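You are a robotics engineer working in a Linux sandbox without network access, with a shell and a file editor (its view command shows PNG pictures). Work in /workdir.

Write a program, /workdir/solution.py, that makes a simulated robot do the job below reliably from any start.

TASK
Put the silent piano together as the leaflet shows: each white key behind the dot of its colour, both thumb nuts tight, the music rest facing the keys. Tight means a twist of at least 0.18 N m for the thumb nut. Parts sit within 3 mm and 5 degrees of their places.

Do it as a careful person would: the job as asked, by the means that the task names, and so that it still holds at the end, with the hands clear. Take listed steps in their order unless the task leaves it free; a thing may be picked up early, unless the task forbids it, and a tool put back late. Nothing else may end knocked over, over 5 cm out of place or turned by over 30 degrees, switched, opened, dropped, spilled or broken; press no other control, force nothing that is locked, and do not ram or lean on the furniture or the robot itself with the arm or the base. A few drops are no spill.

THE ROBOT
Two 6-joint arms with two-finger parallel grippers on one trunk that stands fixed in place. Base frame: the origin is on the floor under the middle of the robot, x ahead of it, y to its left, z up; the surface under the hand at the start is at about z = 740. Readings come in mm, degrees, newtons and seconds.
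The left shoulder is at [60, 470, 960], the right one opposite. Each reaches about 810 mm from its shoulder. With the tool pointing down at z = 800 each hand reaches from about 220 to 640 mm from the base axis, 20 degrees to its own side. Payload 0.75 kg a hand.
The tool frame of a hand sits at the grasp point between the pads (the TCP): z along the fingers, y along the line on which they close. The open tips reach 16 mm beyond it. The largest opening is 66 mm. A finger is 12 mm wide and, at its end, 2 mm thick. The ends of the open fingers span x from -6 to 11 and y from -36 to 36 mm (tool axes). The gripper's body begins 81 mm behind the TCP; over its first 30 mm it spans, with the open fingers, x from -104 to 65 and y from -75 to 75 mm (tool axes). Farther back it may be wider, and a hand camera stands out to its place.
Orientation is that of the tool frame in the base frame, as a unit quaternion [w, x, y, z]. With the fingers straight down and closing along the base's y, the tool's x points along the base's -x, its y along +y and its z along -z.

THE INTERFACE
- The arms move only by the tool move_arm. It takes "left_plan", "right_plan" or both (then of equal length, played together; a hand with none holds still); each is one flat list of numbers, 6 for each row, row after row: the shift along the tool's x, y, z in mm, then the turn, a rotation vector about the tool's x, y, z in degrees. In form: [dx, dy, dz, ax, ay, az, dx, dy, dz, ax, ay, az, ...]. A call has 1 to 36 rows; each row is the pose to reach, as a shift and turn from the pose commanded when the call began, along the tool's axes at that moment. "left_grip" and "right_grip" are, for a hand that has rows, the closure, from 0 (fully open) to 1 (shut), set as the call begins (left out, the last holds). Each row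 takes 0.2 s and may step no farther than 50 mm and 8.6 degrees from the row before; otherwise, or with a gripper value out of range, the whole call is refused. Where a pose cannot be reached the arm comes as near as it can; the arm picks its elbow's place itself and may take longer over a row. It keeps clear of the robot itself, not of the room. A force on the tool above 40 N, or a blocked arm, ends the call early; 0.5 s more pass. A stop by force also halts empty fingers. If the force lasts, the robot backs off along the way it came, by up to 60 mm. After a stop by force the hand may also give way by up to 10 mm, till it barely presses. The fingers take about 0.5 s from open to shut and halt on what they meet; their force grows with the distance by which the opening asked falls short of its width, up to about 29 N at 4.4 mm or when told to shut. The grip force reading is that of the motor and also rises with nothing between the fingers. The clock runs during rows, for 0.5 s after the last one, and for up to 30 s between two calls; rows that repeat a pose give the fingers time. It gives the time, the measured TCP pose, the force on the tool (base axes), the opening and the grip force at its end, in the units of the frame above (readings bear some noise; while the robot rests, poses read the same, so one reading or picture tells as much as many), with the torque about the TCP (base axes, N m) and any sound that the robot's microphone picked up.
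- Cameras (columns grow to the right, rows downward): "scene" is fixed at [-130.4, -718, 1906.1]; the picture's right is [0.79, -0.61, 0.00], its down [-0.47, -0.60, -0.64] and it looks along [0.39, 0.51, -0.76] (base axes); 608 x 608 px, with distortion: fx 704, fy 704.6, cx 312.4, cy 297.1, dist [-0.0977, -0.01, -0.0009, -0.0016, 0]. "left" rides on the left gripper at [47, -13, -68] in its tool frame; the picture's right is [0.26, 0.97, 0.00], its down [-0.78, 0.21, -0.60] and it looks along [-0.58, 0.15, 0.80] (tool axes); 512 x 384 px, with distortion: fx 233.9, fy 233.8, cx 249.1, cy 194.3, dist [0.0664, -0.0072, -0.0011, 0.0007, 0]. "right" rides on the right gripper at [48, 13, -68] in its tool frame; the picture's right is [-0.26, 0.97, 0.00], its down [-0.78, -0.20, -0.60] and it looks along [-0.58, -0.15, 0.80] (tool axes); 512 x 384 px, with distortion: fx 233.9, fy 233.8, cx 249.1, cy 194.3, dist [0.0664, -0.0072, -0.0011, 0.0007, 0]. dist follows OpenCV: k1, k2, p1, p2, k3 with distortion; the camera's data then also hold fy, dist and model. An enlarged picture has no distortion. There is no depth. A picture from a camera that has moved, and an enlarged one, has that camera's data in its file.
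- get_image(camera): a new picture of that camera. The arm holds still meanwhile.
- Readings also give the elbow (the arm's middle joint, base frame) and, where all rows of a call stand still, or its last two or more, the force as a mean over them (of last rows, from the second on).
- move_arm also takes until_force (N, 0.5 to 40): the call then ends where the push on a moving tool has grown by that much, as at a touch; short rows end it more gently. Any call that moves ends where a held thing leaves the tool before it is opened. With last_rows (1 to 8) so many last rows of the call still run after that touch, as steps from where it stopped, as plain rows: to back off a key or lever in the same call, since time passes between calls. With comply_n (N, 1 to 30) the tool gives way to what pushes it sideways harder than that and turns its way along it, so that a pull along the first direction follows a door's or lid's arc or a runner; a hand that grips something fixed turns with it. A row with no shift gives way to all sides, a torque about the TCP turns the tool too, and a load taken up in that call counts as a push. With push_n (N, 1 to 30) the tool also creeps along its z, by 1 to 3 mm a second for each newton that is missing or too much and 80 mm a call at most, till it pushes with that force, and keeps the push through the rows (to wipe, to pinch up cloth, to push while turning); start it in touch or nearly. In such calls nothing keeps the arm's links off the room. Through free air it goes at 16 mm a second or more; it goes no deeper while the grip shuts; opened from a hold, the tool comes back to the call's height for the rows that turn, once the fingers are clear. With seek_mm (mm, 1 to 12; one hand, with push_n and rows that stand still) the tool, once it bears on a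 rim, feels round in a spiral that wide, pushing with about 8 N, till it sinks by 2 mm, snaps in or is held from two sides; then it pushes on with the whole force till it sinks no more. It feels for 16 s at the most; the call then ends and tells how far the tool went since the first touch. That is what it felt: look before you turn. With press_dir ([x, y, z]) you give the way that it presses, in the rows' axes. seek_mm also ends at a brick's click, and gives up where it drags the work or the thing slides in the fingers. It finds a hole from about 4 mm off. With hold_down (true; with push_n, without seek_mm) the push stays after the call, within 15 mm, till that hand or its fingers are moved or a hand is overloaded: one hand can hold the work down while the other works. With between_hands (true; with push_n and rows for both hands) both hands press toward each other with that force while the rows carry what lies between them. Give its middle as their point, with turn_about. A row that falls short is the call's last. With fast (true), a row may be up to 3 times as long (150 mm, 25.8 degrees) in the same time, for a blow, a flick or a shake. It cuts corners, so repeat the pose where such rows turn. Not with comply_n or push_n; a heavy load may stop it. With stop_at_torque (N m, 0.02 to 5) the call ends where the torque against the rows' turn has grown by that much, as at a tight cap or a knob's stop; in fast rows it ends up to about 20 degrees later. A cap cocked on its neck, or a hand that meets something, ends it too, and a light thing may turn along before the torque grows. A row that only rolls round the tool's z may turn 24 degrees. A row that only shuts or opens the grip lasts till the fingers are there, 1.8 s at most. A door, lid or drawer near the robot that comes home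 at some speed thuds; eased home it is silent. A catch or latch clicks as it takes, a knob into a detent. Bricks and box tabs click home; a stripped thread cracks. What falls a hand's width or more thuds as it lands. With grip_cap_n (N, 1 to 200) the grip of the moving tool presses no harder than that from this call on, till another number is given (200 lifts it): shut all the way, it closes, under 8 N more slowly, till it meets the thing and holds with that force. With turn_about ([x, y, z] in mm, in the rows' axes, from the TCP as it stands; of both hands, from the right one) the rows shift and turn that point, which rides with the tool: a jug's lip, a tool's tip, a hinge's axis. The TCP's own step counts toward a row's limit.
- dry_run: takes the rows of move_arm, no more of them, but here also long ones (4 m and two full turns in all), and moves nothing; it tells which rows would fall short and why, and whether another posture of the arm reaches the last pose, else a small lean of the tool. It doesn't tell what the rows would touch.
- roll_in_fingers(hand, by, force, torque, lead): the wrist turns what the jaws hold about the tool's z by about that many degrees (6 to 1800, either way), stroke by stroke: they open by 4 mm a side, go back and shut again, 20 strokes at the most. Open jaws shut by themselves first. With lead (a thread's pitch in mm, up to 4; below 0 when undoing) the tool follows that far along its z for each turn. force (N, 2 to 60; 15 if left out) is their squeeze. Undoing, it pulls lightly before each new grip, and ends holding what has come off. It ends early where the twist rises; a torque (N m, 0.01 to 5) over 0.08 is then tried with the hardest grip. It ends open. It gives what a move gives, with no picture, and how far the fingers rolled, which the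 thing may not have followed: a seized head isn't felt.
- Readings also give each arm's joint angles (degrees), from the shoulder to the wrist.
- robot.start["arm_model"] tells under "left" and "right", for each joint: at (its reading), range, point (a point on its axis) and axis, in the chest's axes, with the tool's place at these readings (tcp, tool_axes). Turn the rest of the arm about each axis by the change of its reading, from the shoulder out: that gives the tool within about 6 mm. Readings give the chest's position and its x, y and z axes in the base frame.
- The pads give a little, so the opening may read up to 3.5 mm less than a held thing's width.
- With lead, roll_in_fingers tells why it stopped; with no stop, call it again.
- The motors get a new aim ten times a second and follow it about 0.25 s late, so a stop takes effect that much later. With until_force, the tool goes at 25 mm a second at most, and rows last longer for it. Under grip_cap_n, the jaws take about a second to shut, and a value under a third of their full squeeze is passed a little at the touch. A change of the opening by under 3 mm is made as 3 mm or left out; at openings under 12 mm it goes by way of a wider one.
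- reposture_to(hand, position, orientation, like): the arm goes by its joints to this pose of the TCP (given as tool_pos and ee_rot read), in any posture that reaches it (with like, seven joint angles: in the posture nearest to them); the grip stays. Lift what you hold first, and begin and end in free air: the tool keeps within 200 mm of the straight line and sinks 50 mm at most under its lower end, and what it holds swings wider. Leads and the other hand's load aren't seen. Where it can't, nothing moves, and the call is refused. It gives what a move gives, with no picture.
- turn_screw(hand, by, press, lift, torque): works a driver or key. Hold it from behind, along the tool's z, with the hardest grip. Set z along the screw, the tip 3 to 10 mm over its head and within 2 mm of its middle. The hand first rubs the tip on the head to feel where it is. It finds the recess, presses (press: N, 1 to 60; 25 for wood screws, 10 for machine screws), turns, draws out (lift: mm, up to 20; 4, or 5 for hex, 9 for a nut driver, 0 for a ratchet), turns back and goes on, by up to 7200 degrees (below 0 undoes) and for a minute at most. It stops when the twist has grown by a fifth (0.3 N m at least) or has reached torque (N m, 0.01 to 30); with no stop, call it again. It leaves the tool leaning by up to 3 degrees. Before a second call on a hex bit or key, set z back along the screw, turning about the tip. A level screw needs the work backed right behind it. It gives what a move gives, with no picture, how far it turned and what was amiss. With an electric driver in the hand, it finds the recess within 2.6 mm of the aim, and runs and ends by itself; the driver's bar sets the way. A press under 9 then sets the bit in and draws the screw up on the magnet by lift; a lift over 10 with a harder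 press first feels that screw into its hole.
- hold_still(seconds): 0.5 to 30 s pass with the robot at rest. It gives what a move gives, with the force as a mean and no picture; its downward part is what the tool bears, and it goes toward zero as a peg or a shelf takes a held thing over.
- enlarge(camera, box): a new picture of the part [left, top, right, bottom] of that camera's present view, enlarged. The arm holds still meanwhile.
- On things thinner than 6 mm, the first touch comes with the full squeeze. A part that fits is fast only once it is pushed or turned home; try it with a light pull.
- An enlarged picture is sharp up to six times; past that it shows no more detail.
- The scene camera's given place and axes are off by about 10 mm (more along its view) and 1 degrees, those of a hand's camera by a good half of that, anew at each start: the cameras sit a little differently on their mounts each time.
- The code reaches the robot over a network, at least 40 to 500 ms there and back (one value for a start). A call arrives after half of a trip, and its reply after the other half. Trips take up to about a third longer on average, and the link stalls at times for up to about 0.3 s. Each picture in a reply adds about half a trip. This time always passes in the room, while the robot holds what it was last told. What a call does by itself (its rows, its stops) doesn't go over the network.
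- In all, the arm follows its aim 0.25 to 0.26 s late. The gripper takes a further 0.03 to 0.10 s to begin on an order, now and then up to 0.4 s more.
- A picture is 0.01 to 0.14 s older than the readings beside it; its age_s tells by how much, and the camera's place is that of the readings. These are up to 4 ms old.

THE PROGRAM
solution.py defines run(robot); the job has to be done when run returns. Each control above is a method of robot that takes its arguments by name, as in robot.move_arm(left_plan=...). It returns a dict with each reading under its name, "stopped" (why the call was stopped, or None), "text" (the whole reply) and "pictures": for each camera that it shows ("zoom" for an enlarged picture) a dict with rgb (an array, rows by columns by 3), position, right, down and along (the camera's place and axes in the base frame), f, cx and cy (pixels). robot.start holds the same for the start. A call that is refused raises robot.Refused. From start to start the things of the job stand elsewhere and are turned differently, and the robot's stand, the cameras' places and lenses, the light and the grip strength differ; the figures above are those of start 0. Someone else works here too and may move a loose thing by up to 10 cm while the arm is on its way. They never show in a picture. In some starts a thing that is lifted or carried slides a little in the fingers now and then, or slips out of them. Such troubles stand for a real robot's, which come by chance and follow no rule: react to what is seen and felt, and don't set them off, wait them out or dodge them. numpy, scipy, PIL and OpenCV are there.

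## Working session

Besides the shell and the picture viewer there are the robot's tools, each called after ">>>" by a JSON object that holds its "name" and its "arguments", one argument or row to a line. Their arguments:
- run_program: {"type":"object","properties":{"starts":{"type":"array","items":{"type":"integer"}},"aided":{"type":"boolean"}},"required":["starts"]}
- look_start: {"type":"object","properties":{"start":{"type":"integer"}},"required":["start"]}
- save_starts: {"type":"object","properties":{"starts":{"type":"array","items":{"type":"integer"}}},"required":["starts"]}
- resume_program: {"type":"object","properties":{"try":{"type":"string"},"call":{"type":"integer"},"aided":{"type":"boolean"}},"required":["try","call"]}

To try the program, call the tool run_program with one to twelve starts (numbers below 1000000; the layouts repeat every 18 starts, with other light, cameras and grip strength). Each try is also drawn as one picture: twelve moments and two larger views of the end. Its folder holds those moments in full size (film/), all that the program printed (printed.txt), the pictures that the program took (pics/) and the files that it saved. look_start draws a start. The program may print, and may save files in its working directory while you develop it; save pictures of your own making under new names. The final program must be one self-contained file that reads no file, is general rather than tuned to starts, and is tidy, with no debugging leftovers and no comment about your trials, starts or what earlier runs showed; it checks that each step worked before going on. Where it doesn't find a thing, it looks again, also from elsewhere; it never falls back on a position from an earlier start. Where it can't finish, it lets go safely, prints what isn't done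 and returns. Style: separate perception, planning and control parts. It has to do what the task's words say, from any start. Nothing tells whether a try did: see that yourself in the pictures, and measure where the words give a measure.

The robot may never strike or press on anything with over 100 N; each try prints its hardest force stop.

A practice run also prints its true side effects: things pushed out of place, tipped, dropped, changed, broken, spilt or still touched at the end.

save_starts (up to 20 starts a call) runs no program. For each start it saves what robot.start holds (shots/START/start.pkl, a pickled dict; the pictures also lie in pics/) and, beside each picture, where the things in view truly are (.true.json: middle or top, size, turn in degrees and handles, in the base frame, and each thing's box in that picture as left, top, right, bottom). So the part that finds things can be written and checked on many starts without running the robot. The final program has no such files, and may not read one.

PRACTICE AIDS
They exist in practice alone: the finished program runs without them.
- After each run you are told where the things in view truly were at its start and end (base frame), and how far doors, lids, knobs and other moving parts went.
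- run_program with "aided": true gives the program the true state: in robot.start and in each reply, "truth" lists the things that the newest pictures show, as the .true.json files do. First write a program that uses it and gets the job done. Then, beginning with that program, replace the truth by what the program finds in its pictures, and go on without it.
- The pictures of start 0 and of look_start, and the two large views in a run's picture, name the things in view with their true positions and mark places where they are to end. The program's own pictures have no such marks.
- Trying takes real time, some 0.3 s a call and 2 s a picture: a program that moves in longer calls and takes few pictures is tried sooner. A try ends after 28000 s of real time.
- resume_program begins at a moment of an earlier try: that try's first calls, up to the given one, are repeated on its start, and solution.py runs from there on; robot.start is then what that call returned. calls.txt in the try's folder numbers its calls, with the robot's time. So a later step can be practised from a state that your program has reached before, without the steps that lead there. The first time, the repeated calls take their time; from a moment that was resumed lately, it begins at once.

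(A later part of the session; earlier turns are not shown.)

```bash
cd /workdir; cat src/b_parts.py
```

```text
# ======================================================================
# The parts: their shapes, colours and places on the bed
# ======================================================================

TABLE, IVORY, WOOD, EBONY, WALNUT, FELT, BRASS, STEEL, LEAD, HOLE, BORE, UNKNOWN, DOT = range(13)
DOT_NAMES = ("red", "orange", "yellow", "green", "teal", "blue", "purple", "pink")
COLOURS = np.array([
    (100, 122, 141), (214, 215, 213), (186, 163, 115), (56, 56, 54), (108, 85, 67), (152, 73, 75),
    (175, 145, 60), (185, 186, 186), (132, 133, 132), (30, 22, 15), (105, 82, 48), (100, 100, 100),
    (170, 82, 80), (212, 148, 90), (218, 203, 100), (90, 145, 92), (76, 148, 150), (72, 104, 164),
    (122, 94, 156), (212, 158, 176)], np.float32)

TABLE_Z = 740.0
PIN_X = np.r_[-30.8 - 13.99 * np.arange(4, -1, -1), -23.5 + 94 / 7 * (np.arange(7) + 0.5), 82.25]
WHITE_PINS, BLACK_PINS = (0, 2, 4, 5, 7, 9, 11, 12), (1, 3, 6, 8, 10)
PIN_Y, PIN_PITCH, PIN_TOP, KEY_SEAT, KEY_HEIGHT = 20.0, 74.0, 41.5, 23.5, 15.0
STUD_X, STUD_Y, STUD_TOP, RAIL_SEAT, RAIL_HEIGHT = 109.0, 43.0, 65.0, 43.0, 14.0
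PEG_X, PEG_TOP = 55.0, 23.6
NUT_SIZE, NUT_HEIGHT = 25.5, 14.0
DOT_Y = -114.0
STEPS = ("white", "black", "rail", "nut", "rest")


def level(T):
    """The nearest pose that stands flat on the table."""
    return shift(*T[:2, 3], TABLE_Z) @ turn("z", yaw_of(T))


def stands_flat(T):
    return lean_of(T) < 4 and abs(T[2, 3] - TABLE_Z) < 5


class Solid:
    """A box or an upright cylinder of one material. `play` is how far (mm) it may lie from where it is thought to."""

    def __init__(self, frame, half, material, round=False, edges=True, bevel=0.0, play=0.0):
        self.frame, self.from_part = frame, inverse(frame)
        self.half, self.material = np.asarray(half, float), material
        self.round, self.edges, self.bevel, self.play = round, edges, bevel, play

    def moved(self, T, play):
        return Solid(T @ self.frame, self.half, self.material, self.round, self.edges, self.bevel, play)

    def corners(self):
        return apply(self.frame, grid((-1, 1), (-1, 1), (-1, 1)) * self.half)

    def outline(self):
        """Points on the edges, in units of the half sizes, and the edges' directions there."""
        if not self.edges:
            return np.zeros((0, 3)), np.zeros((0, 3))
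        if self.round:
            a = np.linspace(0, 2 * np.pi, max(20, int(self.half[0] * 4)), endpoint=False)
            return np.c_[np.cos(a), np.sin(a), np.ones_like(a)], np.c_[-np.sin(a), np.cos(a), 0 * a]
        points, tangents = [], []
        for axis in range(3):
            steps = np.linspace(-1, 1, int(self.half[axis] / 0.7) + 1)[1:-1]
            points.append(np.roll(grid((-1, 1), (-1, 1), steps), axis + 1, axis=1))
            tangents.append(np.tile(np.eye(3)[axis], (len(points[-1]), 1)))
        return np.concatenate(points), np.concatenate(tangents)


def box(x, y, z, material, edges=True, bevel=0.0):
    low, high = np.array([x, y, z], float).T
    return Solid(pose((low + high) / 2), np.abs(high - low) / 2, material, False, edges, bevel)


def post(x, y, z, diameter, material, edges=True):
    return Solid(shift(x, y, sum(z) / 2), (diameter / 2, diameter / 2, (z[1] - z[0]) / 2), material, True, edges)


def disc(x, y, z, diameter, material):
    return post(x, y, (z - 0.5, z + 0.05), diameter, material)


class Shape:
    """A rigid body made of solids, with the points of its edges."""

    def __init__(self, solids):
        self.solids = solids
        points, tangents, outward, traits = [], [], [], []
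        for solid in solids:
            at, along = solid.outline()
            points.append(apply(solid.frame, at * solid.half))
            tangents.append(along @ solid.frame[:3, :3].T)
            outward.append((at * (1 - np.abs(along))) @ solid.frame[:3, :3].T)
            size = 2 * solid.half[0] if solid.round else 99.0
            traits.append(np.tile((size, solid.bevel, solid.play), (len(at), 1)))
        self.points, self.tangents, self.outward = map(np.concatenate, (points, tangents, outward))
        self.sizes, self.bevels, plays = np.concatenate(traits).T
        self.plays = np.maximum(plays, self.bevels * np.where(self.points[:, 2] < 0.1, 0.8, 0.35))
        corners = np.concatenate([solid.corners() for solid in solids])
        self.low, self.high = corners.min(0), corners.max(0)
        self.middle, self.extent = (self.high + self.low) / 2, (self.high - self.low) / 2

    def contains(self, points, margin):
        return np.any([(np.abs(apply(solid.from_part, points)) < solid.half + margin).all(-1) for solid in self.solids], axis=0)

    def moved(self, T):
        return Shape([solid.moved(T, solid.play) for solid in self.solids])

    def lies(self):
        """The poses in which the shape can rest on a flat top, upright first, in axes that
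        have their origin under its centre and their x along it."""
        centre = np.average([solid.frame[:3, 3] for solid in self.solids], 0, [solid.half.prod() for solid in self.solids])
        faces = ConvexHull(np.concatenate([solid.corners() for solid in self.solids])).equations
        depths, along, lies = -faces @ np.r_[centre, 1], np.eye(3)[self.extent[:2].argmax()], {}
        for roll in range(0, 360, 45):
            up = Rotation.from_rotvec(np.radians(roll) * along).apply(UP)
            for _ in range(6):
                face = np.argmin(faces[:, :3] @ up / depths)
                up = -faces[face, :3]
            across = unit(np.cross(up, along))
            rotation = np.array([np.cross(across, up), across, up])
            lies.setdefault(tuple(np.round(3 * up)), pose(depths[face] * UP - rotation @ centre, rotation))
        return list(lies.values())


def bed_shape():
    """The key bed: x runs to the player's right, y from the dots to the back."""
    inner = (-95.5, 95.5)
    solids = [box((-122, 122), (-140, 140), (0, 10.5), WALNUT, bevel=1.5),
              box(inner, (-140, -117), (0, 22), WALNUT, bevel=1.5),
              box(inner, (-102, -84), (10.5, 14.3), FELT)]
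    for y in ((15, 25), (88, 126)):
        solids += [box(inner, y, (10.5, KEY_SEAT - 1.5), WALNUT, False), box(inner, y, (KEY_SEAT - 1.5, KEY_SEAT), FELT)]
    for side in (-1, 1):
        cheek = (side * 95.5, side * 122)
        solids += [box(cheek, (-140, 27), (0, 31.4), WALNUT, bevel=1.5),
                   box(cheek, (27, 140), (0, RAIL_SEAT), WALNUT, bevel=1.5),
                   post(side * STUD_X, STUD_Y, (RAIL_SEAT, STUD_TOP), 6, UNKNOWN, False)]
    solids += [disc((i - 3.5) * 23.5, -128.3, 22, 17, DOT + i) for i in range(8)]
    solids += [post(x, y, (KEY_SEAT, PIN_TOP), 4, UNKNOWN, False) for x in PIN_X for y in (PIN_Y, PIN_Y + PIN_PITCH)]
    return Shape(solids)


def head_offset(note):
    return (note - 3.5) * 23.5 - PIN_X[WHITE_PINS[note]]


def stem_width(note):
    return 13.4 if note < 3 else 12.7 if note < 7 else 22.5


def key_tail(width):
    """The wooden half of a key, whose origin is under its front hole."""
    return [box((-width / 2, width / 2), (-8, 111), (0, KEY_HEIGHT), WOOD, bevel=0.4),
            disc(0, 0, KEY_HEIGHT, 4.6, BORE), disc(0, PIN_PITCH, KEY_HEIGHT, 4.6, BORE),
            disc(0, 91, KEY_HEIGHT, 9.1, LEAD), disc(0, 103, KEY_HEIGHT, 9.1, LEAD)]


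def white_key_shape(note):
    width, head = stem_width(note), head_offset(note)
    return Shape(key_tail(width) + [
        box((-width / 2, width / 2), (-87, -8), (0, KEY_HEIGHT), IVORY, bevel=0.4),
        box((head - 11.25, head + 11.25), (-134, -87), (0, KEY_HEIGHT), IVORY, bevel=0.4),
        disc(head, DOT_Y, KEY_HEIGHT, 16.9, DOT + note)])


def black_key_shape():
    return Shape(key_tail(12.4) + [box((-6.2, 6.2), (-85, -8), (0, KEY_HEIGHT), EBONY),
                                   box((-5.1, 5.1), (-80, -8), (KEY_HEIGHT, 26), EBONY)])


def rail_shape():
    solids = [box((-122, 122), (-14, 14), (0, RAIL_HEIGHT), WALNUT, bevel=1.0)]
    for side in (-1, 1):
        solids += [disc(side * STUD_X, 0, RAIL_HEIGHT, 7.7, HOLE),
                   post(side * PEG_X, 0, (RAIL_HEIGHT, PEG_TOP), 6, HOLE, False), disc(side * PEG_X, 0, PEG_TOP, 3.5, BRASS)]
    return Shape(solids)


def nut_shape():
    return Shape([post(0, 0, (0, NUT_HEIGHT), NUT_SIZE, BRASS), disc(0, 0, NUT_HEIGHT, 6.2, HOLE)])


def rest_shape():
    """The music rest, whose origin is midway between its holes; its ledge faces -y."""
    return Shape([box((-72, 72), (-12, 16), (0, 10), WOOD, bevel=0.8),
                  box((-70, 70), (10.5, 15.5), (10, 85.5), WOOD, bevel=0.8)]
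                 + [disc(side * PEG_X, 0, 10, 7, BORE) for side in (-1, 1)])


class Seat:
    """A place on the bed for a part whose `holes` go `depth` mm down over pins; `turns` fit equally well."""

    def __init__(self, kind, position, holes, depth, turns=(0,), note=None, play=0.5):
        self.kind, self.note, self.pose, self.depth, self.play = kind, note, pose(position), depth, play
        self.holes, self.turns = np.array(holes, float), np.stack([turn("z", yaw) for yaw in turns])

    def poses(self, bed):
        return bed @ self.pose @ self.turns

    def nearest(self, bed, T):
        return max(self.poses(bed), key=lambda goal: goal[:3, 0] @ T[:3, 0])

    def offsets(self, bed, T):
        """How far each hole of a part at T lies from its place."""
        return apply(inverse(self.nearest(bed, T)) @ T, self.holes) - self.holes


def seats_on_bed():
    key_holes, key_depth = [(0, 0, 0), (0, PIN_PITCH, 0)], PIN_TOP - KEY_SEAT
    rail_top = RAIL_SEAT + RAIL_HEIGHT
    return [*(Seat("white", (PIN_X[pin], PIN_Y, KEY_SEAT), key_holes, key_depth, note=note)
              for note, pin in enumerate(WHITE_PINS)),
            *(Seat("black", (PIN_X[pin], PIN_Y, KEY_SEAT), key_holes, key_depth) for pin in BLACK_PINS),
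            Seat("rail", (0, STUD_Y, RAIL_SEAT), [(-STUD_X, 0, 0), (STUD_X, 0, 0)], STUD_TOP - RAIL_SEAT, (0, 180), play=2.0),
            *(Seat("nut", (x, STUD_Y, rail_top), [(0, 0, 0)], STUD_TOP - rail_top, range(0, 360, 15))
              for x in (-STUD_X, STUD_X)),
            Seat("rest", (0, STUD_Y, rail_top), [(-PEG_X, 0, 0), (PEG_X, 0, 0)], PEG_TOP - RAIL_HEIGHT, play=1.5)]


def finger_corners(opening):
    """For each finger, in the tool's axes, the corners of a hull around it."""
    levels = (((-1.5, 8.5), (0, 2), 16), ((-20, 20), (3.5, 18), -25), ((-27, 24), (5, 23), -42),
              ((-27, 22), (5, 30), -45), ((-27, 22), (5, 36), -53), ((-27, 22), (5, 36), -60))
    section = [(x, y, z) for xs, ys, z in levels for x in xs for y in ys]
    return [(np.array(section, float) + (0, opening / 2, 0)) * (1, side, 1) for side in (-1, 1)]


def carriage_corners(opening):
    """The corners of the slides that carry the fingers."""
    return [grid((-45, -5), side * (opening / 2 + np.array([12, 70])), (-58, -44)) for side in (-1, 1)]


@lru_cache
def hand_points(opening):
    """Points on the hand in the tool's axes: those on the fingers' ends, and all the others."""
    ends, others = [], []
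    for corners in finger_corners(opening):
        levels = corners.reshape(-1, 4, 3)
        for fraction in np.r_[0:0.6:0.075, 0.75, 1.0]:
            a, b, c, d = levels[0] + fraction * (levels[1] - levels[0])
            ring = np.concatenate([np.linspace(a, c, 5), np.linspace(b, d, 5)])
            (ends if fraction < 0.6 else others).append(ring)
        others.append(levels[2])
    others += [grid((-25, 0, 22), np.linspace(-78, 78, 12), [-66]),
               grid((45, 65), (-26, 0, 26), [-62]),
               grid((-45, -60, -75, -90, -105), np.linspace(-33, 33, 5), [-88]),
               grid([-120], (-33, 0, 33), [-112])]
    return np.concatenate(ends), np.concatenate(others)


PAD = shift(3.6, 0, 15.5)


@lru_cache
def hand_bulk():
    """Points all through the room that a hand takes up with its wrist."""
    return np.concatenate([*hand_points(40), *carriage_corners(40),
                           grid(np.linspace(-104, 65, 9), np.linspace(-75, 75, 8), np.linspace(-85, -205, 7))])


def hands_apart(first, second):
    """Whether two hands at these tool poses keep clear of each other."""
    distances, _ = KDTree(hand_bulk()).query(apply(inverse(first) @ second, hand_bulk()), distance_upper_bound=26)
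    return np.isinf(distances).all()


class Grasp:
    """A way to hold a part: `hold` is the tool's pose in the part's axes. Only an `exact` one serves to seat it.

    The tips' place and the angles are given in `frame`, whose z points out of the face that the hand comes from.
    """

    def __init__(self, tips, yaw, tilt, width, cost, pad=PAD, exact=True, frame=None):
        hold = pointing(tips, yaw, tilt) @ inverse(pad)
        hold[2, 3] += tips[2] - apply(hold @ PAD, [(-4.7, 0, 0), (4.7, 0, 0)])[:, 2].min()
        self.rescue, frame = frame is not None, shift() if frame is None else frame
        self.hold, self.outward, self.quarter_turns = frame @ hold, frame[:3, 2], round(lean_of(frame) / 90)
        self.tilt, self.width, self.cost, self.exact = tilt, width, cost, exact
        self.opening, self.release = max(width + 13, 24.0), max(width + 7, 16.0)

    def tool(self, T, back=0.0):
        """The tool's pose for a part at T, drawn back from it by so much."""
        return T @ pose(back * self.outward) @ self.hold


def rescue_grasps(middle, width, height, sides=(0, 90, 180, 270)):
    """Holds from all sides on a fallen part, at a cross-section whose `middle` has x along the part."""
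    grasps, outboard = [], middle[:3, 0] @ middle[:3, 3]
    for side, yaw, tilt in product(sides, (0, 180), (-25, 0, 18, 33)):
        across, deep = (height, width) if side % 180 else (width, height)
        cost = abs(tilt - 10) / 50 + max(outboard * (-1 if yaw else 1) - 30, 0) / 40
        grasps += [Grasp((0, 0, deep / 2 - bite), yaw, tilt, across, cost + 2 * (bite < 6), exact=False, frame=middle @ turn("x", side))
                   for bite in (min(deep - 4, 12), 5.5)]
    return grasps


def key_rescues(sections):
    return [grasp for y, width, height in sections
            for grasp in rescue_grasps(shift(0, y, height / 2) @ turn("z", 90), width, height)]


def key_grasps(width, height, stations):
    return [Grasp((0, y, height), yaw, tilt, width, abs(y - 38) / 80 + abs(tilt - 20) / 50 + 0.4 * (yaw < 0))
            for y in stations for yaw in (90, -90) for tilt in (-25, -12, 0, 12, 22, 30, 38)]


def white_key_grasps(note):
    head = [Grasp((head_offset(note), -100, 8.5), yaw, tilt, 22.5, 2.5) for yaw in (90, -90) for tilt in (-25, 0, 22, 35)]
    return key_grasps(stem_width(note), 8.5, (-68, -52, -36, -20, 22, 38, 54, 92)) + head \
        + key_rescues([(y, stem_width(note), KEY_HEIGHT) for y in (-65, -35, 20, 50, 90)])


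@lru_cache
def black_key_grasps():
    return key_grasps(12.4, 9.5, (-72, -56, -40, -24, 22, 38, 54, 92)) \
        + key_rescues([(y, 12.4, 26.0 if y < 0 else KEY_HEIGHT) for y in (-62, -28, 22, 55, 92)])


def rail_grasps():
    by_peg = [Grasp((x, 0, RAIL_HEIGHT + 1.5), yaw, tilt, 6.0, 4.0, exact=False)
              for x in (-PEG_X, PEG_X) for yaw in (90, -90) for tilt in (-12, 0, 12)]
    fallen = [grasp for x in (-88, -25, 25, 88) for grasp in rescue_grasps(shift(x, 0, RAIL_HEIGHT / 2), 28.0, RAIL_HEIGHT)]
    return by_peg + fallen + [Grasp((x, 0, 3.0), yaw, tilt, 28.0, (x / 50) ** 2 + abs(tilt - 15) / 50)
                     for x in range(-80, 81, 20) for yaw in (0, 180) for tilt in (-25, -12, 0, 12, 22, 30, 38)]


def rest_grasps():
    by_ledge = [grasp for x in (-62, -30, 30, 62) for grasp in rescue_grasps(shift(x, 2, 5), 28.0, 10.0, [90])]
    return by_ledge + [Grasp((x, 13, 66), yaw, tilt, 5.0, abs(x) / 100 + abs(tilt - 15) / 50)
            for x in (-55, -28, 0, 28, 55) for yaw in (0, 180) for tilt in (-30, -15, 0, 15, 30, 42, 52)]


@lru_cache
def nut_grasps():
    """An upright hand has the nut on its roll axis; a leaning one has it across the middle of the pads."""
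    return [Grasp((0, 0, 3.5), yaw, -tilt, NUT_SIZE, tilt / 6, PAD @ shift(z=-2) if tilt else shift(z=15.5))
            for yaw in range(0, 360, 30) for tilt in (0, 8, 14, 20, 26, 32, 37)]
```

```bash
cd /workdir; cat src/d_scene.py
```

```text
# ======================================================================
# Perception: calibrating the arms, and keeping track of the parts
# ======================================================================

class Calibration:
    """Finds the arms' errors from repeated sightings of parts that lie still on the table."""

    PRIOR = np.array([0.5, 0.5, 0.5, 1.4, 1.6, 2.0, 4.0, 5.0, 4.0, 0.4, 0.4, 0.4, 2.0, 2.0, 2.5, 0.3, 0.5, 0.1])
    MODEL_ERROR = spread_of(0.3, 0.3, 0.5, 0.2, 0.2, 0.1)
    PLANAR = [0, 1, 5]

    def __init__(self, chains):
        self.chains, self.landmarks, self.sightings = chains, [], []
        self.covariance = np.diag(np.tile(self.PRIOR, 2) ** 2)

    def new_landmark(self, T):
        self.landmarks.append(level(T))
        self.covariance = np.pad(self.covariance, (0, 3))
        self.covariance[-3:, -3:] = spread_of(30, 30, 10)
        return len(self.landmarks) - 1

    def add(self, picture, landmark, fit):
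        values, axes = np.linalg.eigh(fit.information)
        values = np.maximum(values, 1e-6)
        noise = axes @ np.diag(1 / values) @ axes.T + self.MODEL_ERROR
        seen = inverse(picture.pose) @ fit.pose
        offset = axes @ (axes.T @ fit.gradient / values)
        self.sightings.append((picture.hand, picture.q, landmark, seen, np.linalg.inv(np.linalg.cholesky(noise)), offset))

    def slopes(self, hand, q, T, landmark=None):
        """How a thing at T seems to move, in its own axes, with each unknown."""
        chain, first = self.chains[hand], 18 * HANDS.index(hand)
        slopes = np.zeros((6, len(self.covariance)))
        slopes[:, first:first + 18] = -adjoint(inverse(T) @ chain.camera(q)) @ chain.sensitivity(q)
        if landmark is not None:
            slopes[self.PLANAR, 36 + 3 * landmark + np.arange(3)] = 1
        return slopes

    def spread(self, hand, q, T, landmark=None):
        slopes = self.slopes(hand, q, T, landmark)
        return slopes @ self.covariance @ slopes.T

    def doubt(self, hand):
        """The standard deviation (mm) of a camera's place on its hand, the worst way."""
        first = 18 * HANDS.index(hand) + 6
        return np.sqrt(np.linalg.eigvalsh(self.covariance[first:first + 3, first:first + 3])[-1])

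    def solve(self):
        stiffness = np.r_[np.tile(self.PRIOR, 2), np.full(3 * len(self.landmarks), 50.0)] ** -2
        for round_ in range(4):
            errors = np.concatenate([self.chains[hand].errors for hand in HANDS])
            normal, pull = np.diag(stiffness), stiffness * np.pad(errors, (0, len(stiffness) - 36))
            for hand, q, landmark, seen, root, offset in self.sightings:
                T = self.landmarks[landmark]
                miss = root @ (to_vector(inverse(self.chains[hand].camera(q) @ seen) @ T) + offset)
                slopes = root @ self.slopes(hand, q, T, landmark)
                weight = 1 / (1 + miss @ miss / 12) if round_ else 1.0
                normal += weight * slopes.T @ slopes
                pull += weight * slopes.T @ miss
            self.covariance = np.linalg.inv(normal)
            step = -self.covariance @ pull
            for hand, change in zip(HANDS, step[:36].reshape(2, 18)):
                self.chains[hand].errors += change
            for index, (x, y, yaw) in enumerate(step[36:].reshape(-1, 3)):
                self.landmarks[index] = self.landmarks[index] @ shift(x, y) @ turn("z", yaw)


Lie = namedtuple("Lie", "pose shape template")


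class Part:
    """A thing of the kit. `pose` is None while it is not known where it is."""

    def __init__(self, name, kind, shape, grasps=(), note=None):
        self.name, self.kind, self.note, self.shape, self.template = name, kind, note, shape, Template(shape)
        self.grasps = [grasp for grasp in grasps if not shape.contains(apply(grasp.hold, hand_points(grasp.opening)[1]), 4).any()]
        self.failures, self.relays, self.misses = Counter(), 0, 0
        self.pose = self.last_pose = self.landmark = None
        self.holder = self.grasp = self.in_hand = self.seat = self.stud = None

    @cached_property
    def lies(self):
        """The ways in which the part may come to rest after a fall."""
        poses = self.shape.lies()[:1 if self.kind == "nut" else None]
        return [Lie(T, shape, Template(shape)) for T, shape in zip(poses, map(self.shape.moved, poses))]

    def nearest_lie(self, up):
        """The way of lying that comes nearest to having this direction of the part up."""
        return max(self.lies, key=lambda lie: lie.pose[2, :3] @ up)

    def touch(self, grasp):
        """The hold that has the shut fingertips on the part's face, over the place of a grasp."""
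        tips = apply(grasp.hold @ PAD, (0, 0, 0))
        depth = cast([(self.shape, np.eye(4))], tips + 1e3 * grasp.outward, -1e3 * grasp.outward[None])[0][0]
        return pose(1e3 * (1 - min(depth, 1)) * grasp.outward) @ grasp.hold

    def loose(self):
        return self.pose is not None and not (self.holder or self.seat or self.stud)

    def flat(self):
        """Whether it stands on the table the right way up."""
        return stands_flat(self.pose)

    def lose(self):
        self.last_pose = self.last_pose if self.pose is None else self.pose
        self.pose = self.holder = None

    def covers(self, points, margin=0.0):
        """Which points lie over the part, seen from above."""
        local = apply(inverse(self.pose), points) - self.shape.middle
        return (np.abs(local[..., :2]) < self.shape.extent[:2] + margin).all(-1)


class TableMap:
    """Where the table top is, and what stands tall behind the bed (the leaflet)."""

    CELL = 5.0
    XS, YS = np.arange(100.0, 1000.0, CELL), np.arange(-850.0, 850.0, CELL)
    CELLS = grid(XS, YS, [TABLE_Z])

    def __init__(self, pictures, scene):
        bare = np.zeros(len(self.CELLS), bool)
        for picture in pictures:
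            picture.pose = scene.chains[picture.hand].camera(picture.q)
            bare |= (picture.odds()[TABLE][picture.cells(picture.pixels_of(self.CELLS))] > 0.5) \
                & (np.linalg.norm(self.CELLS - picture.pose[:3, 3], axis=1) < 750)
        bare = cv2.morphologyEx(self.image(bare), cv2.MORPH_OPEN, np.ones((3, 3), np.uint8))
        parts = self.image(np.any([part.covers(self.CELLS, 18) for part in scene.parts if part.pose is not None], axis=0))
        _, labels = cv2.connectedComponents(bare | parts)
        patch = np.isin(labels, labels[parts > 0])
        top = np.zeros_like(bare)
        cv2.fillConvexPoly(top, cv2.convexHull(cv2.findNonZero(bare * patch)), 1)
        self.inland = self.CELL * (cv2.distanceTransform(top, cv2.DIST_L2, 3) - cv2.distanceTransform(1 - top, cv2.DIST_L2, 3))
        behind = self.CELLS - scene.bed.pose[:3, 3]
        unexplained = self.image((behind[:, 0] > 130) & (np.abs(behind[:, 1]) < 380)) & (1 - (bare | parts))
        tall = cv2.morphologyEx(unexplained, cv2.MORPH_OPEN, np.ones((9, 9), np.uint8))
        self.heights = np.minimum(5 * self.CELL * cv2.distanceTransform(tall, cv2.DIST_L2, 3), 450)

    def image(self, cells):
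        return cells.reshape(len(self.XS), len(self.YS)).astype(np.uint8)

    def from_edge(self, points):
        """How far inside the table's edge points lie."""
        i = np.clip((points[..., 0] - self.XS[0]) / self.CELL + 0.5, 0, len(self.XS) - 1).astype(int)
        j = np.clip((points[..., 1] - self.YS[0]) / self.CELL + 0.5, 0, len(self.YS) - 1).astype(int)
        return self.inland[i, j]


class Scene:
    """What is known of the table and the parts on it."""

    AT_REST = spread_of(2.0, 2.0, 0.7, 0.25, 0.25, 1.0)
    NUDGED = spread_of(7.0, 7.0, 0.7, 0.25, 0.25, 4.0)
    ROUGH = spread_of(3.0, 4.0, 0.1, 0.1, 0.1, 2.0)
    IN_FINGERS = spread_of(3.0, 1.0, 2.5, 1.0, 4.0, 1.0)
    SLIPS = (shift(), turn("y", 6), turn("y", -6), shift(x=5), shift(x=-5), shift(z=4), turn("y", 14), turn("y", -14))
    ON_PINS = spread_of(0.3, 0.3, 3.0, 1.5, 0.5, 0.15)
    ON_STUD = spread_of(0.5, 0.5, 1.0, 0.3, 0.3, 0.1)
    PERCHED = spread_of(3.0, 3.0, 5.0, 8.0, 3.0, 2.0)
    OFFERED = spread_of(3.0, 3.0, 3.0, 1.5, 1.5, 1.5)
    FALLEN = spread_of(4.0, 3.0, 0.7, 1.0, 0.5, 2.0)

    def __init__(self, chains):
        self.chains, self.calibration, self.table = chains, Calibration(chains), None
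        self.bed = Part("key bed", "bed", bed_shape())
        self.parts = [self.bed]
        self.parts += [Part(f"{name} key", "white", white_key_shape(note), white_key_grasps(note), note)
                       for note, name in enumerate(DOT_NAMES)]
        self.parts += [Part("black key", "black", black_key_shape(), black_key_grasps()) for _ in BLACK_PINS]
        self.parts += [Part("key rail", "rail", rail_shape(), rail_grasps())]
        self.parts += [Part("thumb nut", "nut", nut_shape(), nut_grasps()) for _ in range(2)]
        self.parts += [Part("music rest", "rest", rest_shape(), rest_grasps())]
        self.seats, self.hints = seats_on_bed(), []

    def missing(self):
        return [part for part in self.parts if part.pose is None]

    def held(self):
        return next((part for part in self.parts if part.holder), None)

    def open_seats(self, part):
        taken = [other.seat or other.stud for other in self.parts]
        return [seat for seat in self.seats if (seat.kind, seat.note) == (part.kind, part.note) and seat not in taken]

    def bodies(self, without=None):
        return [(part.shape, part.pose) for part in self.parts
                if part is not without and part.pose is not None and part.seat is None]

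    def obstacles(self):
        """What the hands have to keep clear of; a lost part counts as lying where it was."""
        places = ((part, part.last_pose if part.pose is None else part.pose) for part in self.parts)
        return [(part, T) for part, T in places if T is not None and not (part.holder or part.seat)]

    def join(self, part, seat):
        """Count a part as seated: from now on it is a piece of the bed's shape."""
        part.seat, part.stud = seat, None
        self.bed.shape = Shape(bed_shape().solids + [solid.moved(other.seat.pose, other.seat.play) for other in self.parts
                                                     if other.seat for solid in other.shape.solids])
        self.bed.template = Template(self.bed.shape)

    # ----- from afar -----

    def track(self, picture, part, spread):
        """Fit a part near where it is thought to be. Returns the fit if it is good, and
        whether the picture shows that the part is gone."""
        if part.template.support(picture, part.pose)[0].max() < 0.3:
            return None, False
        blur = np.sqrt(spread[0, 0] + spread[1, 1] + 4 * spread[5, 5])
        start = part.template.polish(picture, part.pose, spread) if blur > 4 else None
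        fit = Fit(picture, part.shape, part.pose, spread, self.bodies(part), start)
        shown, agreement = part.template.support(picture, fit.pose)
        if fit.share > 0.55 and agreement > 0.2:
            return fit, False
        return None, shown.mean() > 0.5 and len(fit.edges.ids) > 25 and fit.share < 0.35 and agreement < 0

    def explained(self, model, T):
        """Whether a part at T would lie largely where known parts are."""
        spots = apply(T, model.template.points[model.template.materials != TABLE])
        return sum(part.covers(spots, 3).mean() for part in self.parts if part.loose()) > 0.35

    def next_hint(self):
        """The corners of the likeliest thing that was glimpsed and is still unexplained."""
        kinds = [part.kind for part in self.missing()]
        self.hints = [(count, model, T) for count, model, T in self.hints if model.kind in kinds and not self.explained(model, T)]
        if not self.hints:
            return None
        _, model, T = max(self.hints, key=lambda hint: hint[0])
        self.hints = [hint for hint in self.hints if gap(hint[2], T)[0] > 25]
        return apply(T, model.shape.middle + model.shape.extent * grid((-1, 0, 1), (-1, 0, 1), (-1, 1)))

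    def likelihood(self, points):
        """How likely a missing part is to lie at each point: near where it was, else around the bed."""
        centre = (self.bed.last_pose if self.bed.pose is None else self.bed.pose)[:3, 3]
        odds = np.exp(-(((points - centre) / (330, 650, np.inf)) ** 2).sum(1))
        for part in self.missing():
            if part.last_pose is not None:
                odds += 30 * np.exp(-(((points - apply(part.last_pose, part.shape.middle)) / (120, 120, np.inf)) ** 2).sum(1))
        return odds

    def still_open(self, picture, points):
        """How much doubt a picture leaves about what lies at each point."""
        pixels = picture.pixels_of(points)
        shown = picture.shows(pixels, 12) & (np.linalg.norm(points - picture.pose[:3, 3], axis=1) < 500)
        busy = cv2.blur(np.float32(picture.odds()[IVORY:].max(0) > 0.3), (17, 17))[picture.cells(pixels)] > 0.15
        known = np.any([part.covers(points, 15) for part in self.parts if part.loose()] or [shown & False], axis=0)
        return np.where(shown, np.where(busy & ~known, 0.65, 0.2), 1.0)

    def discover(self, picture, kind):
        """Look all over a picture for the missing parts of a kind; yields each with its fit.

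        What looks right but isn't shown well enough is noted as a hint for the next view.
        """
        missing = [part for part in self.missing() if part.kind == kind]
        known = [part for part in self.parts if part.loose()]

        def free(places):
            near = np.linalg.norm(places - picture.pose[:3, 3], axis=1) < 620
            return near & ~np.any([part.covers(places) for part in known] or [~near], axis=0)

        model = self.parts[2] if kind == "white" else missing[0]
        for guess in model.template.candidates(picture, model.template.on_table(picture, free), len(missing) + 2):
            waiting = [part for part in missing if part.pose is None]
            if not waiting or self.explained(model, guess):
                continue
            spread = self.ROUGH * (4 if kind == "bed" else 1) + self.calibration.spread(picture.hand, picture.q, guess)
            start = model.template.polish(picture, guess, spread)
            note = dot_colour(picture, start) if kind == "white" else None
            part = next((part for part in waiting if part.note == note), None)
            fit = Fit(picture, (part or model).shape, guess, 4 * spread, self.bodies(part), start)
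            shown, agreement = (part or model).template.support(picture, fit.pose)
            if part and fit.pinned and fit.share > 0.58 and agreement > 0.3 and shown.min() > 0.3 and shown.mean() > 0.45:
                part.pose = fit.pose
                yield part, fit
            elif fit.count > 30 and fit.share > 0.4 and agreement > 0.5:
                self.hints.append((fit.count, model, fit.pose))

    def study(self, picture):
        """Use a picture of the untouched table to calibrate the arms and to find the parts."""
        calibration = self.calibration
        for kinds in (("bed",), STEPS):
            self.place(picture)
            for part in [part for part in self.parts if part.kind in kinds and part.pose is not None]:
                spread = calibration.spread(picture.hand, picture.q, part.pose, part.landmark)
                fit, gone = self.track(picture, part, 2 * spread + self.AT_REST / 4)
                if fit:
                    calibration.add(picture, part.landmark, fit)
                elif gone:
                    part.lose()
            for kind in kinds:
                if any(part.kind == kind for part in self.missing()) and (kind == "bed" or self.bed.pose is not None):
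                    for part, fit in self.discover(picture, kind):
                        part.landmark = calibration.new_landmark(fit.pose)
                        calibration.add(picture, part.landmark, fit)
            calibration.solve()
        self.place(picture)

    def place(self, picture):
        """Bring the parts and a picture's camera up to date with the calibration."""
        for part in self.parts:
            if part.pose is not None:
                part.pose = self.calibration.landmarks[part.landmark]
        picture.place(self.chains[picture.hand], int(4 + 3 * self.calibration.doubt(picture.hand)))

    def review(self, picture):
        """Use a picture, once the arms are calibrated, to see what has moved and what was missing."""
        for part in [part for part in self.parts if part.loose() and part.flat()]:
            fit, gone = self.track(picture, part, self.AT_REST)
            if gone:
                part.lose()
            elif fit and fit.pinned:
                part.pose = level(fit.pose)
        for kind in ("bed",) + STEPS:
            for part in [part for part in self.missing() if part.kind == kind]:
                if part.pose is None and (kind == "bed" or part.last_pose is None):
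                    list(self.discover(picture, kind))
                elif part.pose is None and self.bed.pose is not None:
                    self.find_again(picture, part)

    def find_again(self, picture, part):
        """Look for a lost part, which may lie any way up: on the table, on other things or on its pins."""
        news, relief, guesses = picture.news(self.bodies()), Relief(self, without=[part]), []

        def near(places):
            return np.linalg.norm(places - picture.pose[:3, 3], axis=1) < 620

        for lie in part.lies:
            last = part.last_pose @ inverse(lie.pose)
            for batches, spread in ((lie.template.on_table(news, near), self.FALLEN), (relief.draped(lie.shape, last), self.PERCHED)):
                guesses += [(lie, T, spread) for T in lie.template.candidates(news, batches, 2)]
        fits = [self.fit_lying(picture, news, part, *guess) for guess in guesses]
        fits = [fit for fit in fits if self.plausible(picture, news, part, fit)]
        if fits:
            fits += self.fits_any_way_up(picture, news, part, max(fits, key=Fit.merit).pose)
        for seat in self.open_seats(part):
            guess = seat.nearest(self.bed.pose, part.last_pose)
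            if gap(guess, part.last_pose)[0] < 60:
                fits += [self.close_fit(picture, part, raised(guess, share * seat.depth), self.ON_PINS) for share in (0, 0.4, 0.8)]
        fit = max((fit for fit in fits if self.plausible(picture, news, part, fit)), key=Fit.merit, default=None)
        if fit is not None and fit.share > 0.65 and part.template.support(picture, fit.pose)[0].min() > 0.5:
            part.pose = fit.pose
        elif fit is not None:
            self.hints.append((fit.count, part, fit.pose))

    def fit_lying(self, picture, news, part, lie, T, spread):
        """Fit a part that lies in a certain way, with that way's axes within `spread` of T."""
        start, to_part = lie.template.polish(news, T, spread), adjoint(inverse(lie.pose))
        fit = self.close_fit(picture, part, T @ lie.pose, to_part @ spread @ to_part.T, start @ lie.pose)
        fit.prior = (1.0 if lie is part.lies[0] else 0.87) * (0.92 if spread is self.PERCHED else 1.0)
        return fit

    def fits_any_way_up(self, picture, news, part, T):
        """Fits of a part in all its ways of lying, at about the place that the pose T gives it."""
        axes = T @ inverse(part.nearest_lie(T[2, :3]).pose)
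        places = [(axes, self.PERCHED)] + [(level(axes), self.NUDGED)] * int(axes[2, 3] < TABLE_Z + 12)
        return [self.fit_lying(picture, news, part, lie, *place) for lie in part.lies for place in places]

    def plausible(self, picture, news, part, fit):
        """Whether a fit shows a lost part rather than something known."""
        lie = part.nearest_lie(fit.pose[2, :3])
        T = fit.pose @ inverse(lie.pose)
        inside = apply(T, lie.template.points[lie.template.materials != TABLE] - 5 * UP)
        overlap = max(shape.contains(apply(inverse(at), inside), 0).mean() for shape, at in self.bodies())
        dotted = part.kind == "white" and lie is part.lies[0]
        least_agreement = -0.2 if fit.count > 60 and fit.share > 0.85 else 0.3
        return fit.pinned and fit.count > 18 and fit.share > 0.45 and overlap < 0.3 \
            and lie.template.support(news, T)[1] > least_agreement \
            and not (dotted and dot_colour(picture, fit.pose) not in (None, part.note))

    def pinned_seat(self, part):
        """The seat whose pins a loose part has in its holes, if there is one."""
        for seat in self.open_seats(part):
            offsets = seat.offsets(self.bed.pose, part.pose)
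            if np.abs(offsets[:, :2]).max() < 2 and offsets[:, 2].max() < seat.depth - 4 and lean_of(part.pose) < 15:
                return seat
        return None

    # ----- from close by -----

    def close_fit(self, picture, part, guess, spread, start=None):
        return Fit(picture, part.shape, guess, spread, self.bodies(part), start, (8.0, 4.0, 2.0, 1.5))

    def refit(self, picture, part, guess, spread, start=None):
        """A close fit if it is a good one, else None."""
        fit = self.close_fit(picture, part, guess, spread, start)
        return fit if fit.count >= 25 and fit.share > 0.5 else None

    def confirm(self, picture, part):
        """Sharpen the pose of a part that lies still; it is lost if the picture shows that it isn't there."""
        fit = self.refit(picture, part, level(part.pose), self.AT_REST) if part.flat() else None
        if fit is None or fit.share < 0.85:
            unmoved = self.close_fit(picture, part, part.pose, self.AT_REST)
            others = [other for other in self.fits_any_way_up(picture, picture, part, part.pose) + [unmoved]
                      if other.share > 0.55 and other.merit() > (1.1 * fit.merit() if fit else 18)]
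            fit = max(others, key=Fit.merit, default=fit)
            if fit is None and (len(unmoved.edges.ids) > 45 or unmoved.share < 0.4):
                part.lose()
                raise Trouble(f"the {part.name} isn't where it was")
        part.pose = part.pose if fit is None else fit.pose

    def sight_offered(self, picture, part):
        """Sharpen the pose of a part in one hand as the other hand's camera sees it."""
        lie = part.nearest_lie(apply(inverse(part.pose), picture.pose[:3, 3]))
        fit = max(self.close_fit(picture, part, part.pose, self.OFFERED),
                  self.fit_lying(picture, picture, part, lie, part.pose @ inverse(lie.pose), self.OFFERED), key=Fit.merit)
        if fit.count >= 25 and fit.share > 0.5:
            part.pose = fit.pose

    def follow_bed(self, picture):
        """Follow the bed, which the work shifts a little, as far as a picture shows it."""
        bed, guess = self.bed, level(self.bed.pose)
        fit = self.close_fit(picture, bed, guess, self.AT_REST)
        if fit.share < 0.5 and len(fit.edges.ids) > 70:
            nudged = self.close_fit(picture, bed, guess, self.NUDGED, bed.template.polish(picture, guess, self.NUDGED))
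            if nudged.share > 0.45 and nudged.merit() > 1.5 * fit.merit():
                fit = nudged
            elif fit.share < 0.3:
                bed.lose()
                raise Trouble("the key bed isn't where it was")
        if fit.count >= 25 and fit.share > 0.4:
            bed.pose = fit.pose

    def measure_hold(self, picture, part):
        """See how a part lies in the fingers; it counts as lying as before unless the picture shows otherwise."""
        tool = self.chains[part.holder].tool(picture.q)
        guess, to_part = tool @ part.in_hand, adjoint(inverse(part.in_hand) @ PAD)
        spread = to_part @ self.IN_FINGERS @ to_part.T
        fit = self.refit(picture, part, guess, spread / 12)
        for slip in self.SLIPS:
            if fit is None or fit.share < 0.88:
                other = self.refit(picture, part, guess, spread, tool @ PAD @ slip @ inverse(PAD) @ part.in_hand)
                if other and other.merit() > (1.1 * fit.merit() + 4 if fit else 30):
                    fit = other
        part.pose = guess if fit is None else fit.pose
        part.in_hand = inverse(tool) @ part.pose

    def above_seat(self, picture, part, seat):
        """How far a part that was let go stands above its seat at its highest hole; None if it isn't seen on its pins."""
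        self.follow_bed(picture)
        guess = seat.nearest(self.bed.pose, part.pose)
        fits = [self.refit(picture, part, guess, self.ON_PINS, raised(guess, share * seat.depth)) for share in (0, 0.3, 0.6)]
        if not any(fits):
            return None
        part.pose = max(filter(None, fits), key=Fit.merit).pose
        return seat.offsets(self.bed.pose, part.pose)[:, 2].max()

    def height_on_stud(self, picture, nut, height):
        """How high a nut, thought to be about `height` above its seat, rides on its stud; None if it doesn't show there."""
        nut.pose = raised(self.bed.pose @ nut.stud.pose, height)
        self.follow_bed(picture)
        nut.pose = raised(self.bed.pose @ nut.stud.pose, height)
        fit = self.refit(picture, nut, nut.pose, self.ON_STUD)
        if fit is None:
            return None
        nut.pose = fit.pose
        return nut.stud.offsets(self.bed.pose, nut.pose)[0, 2]
```

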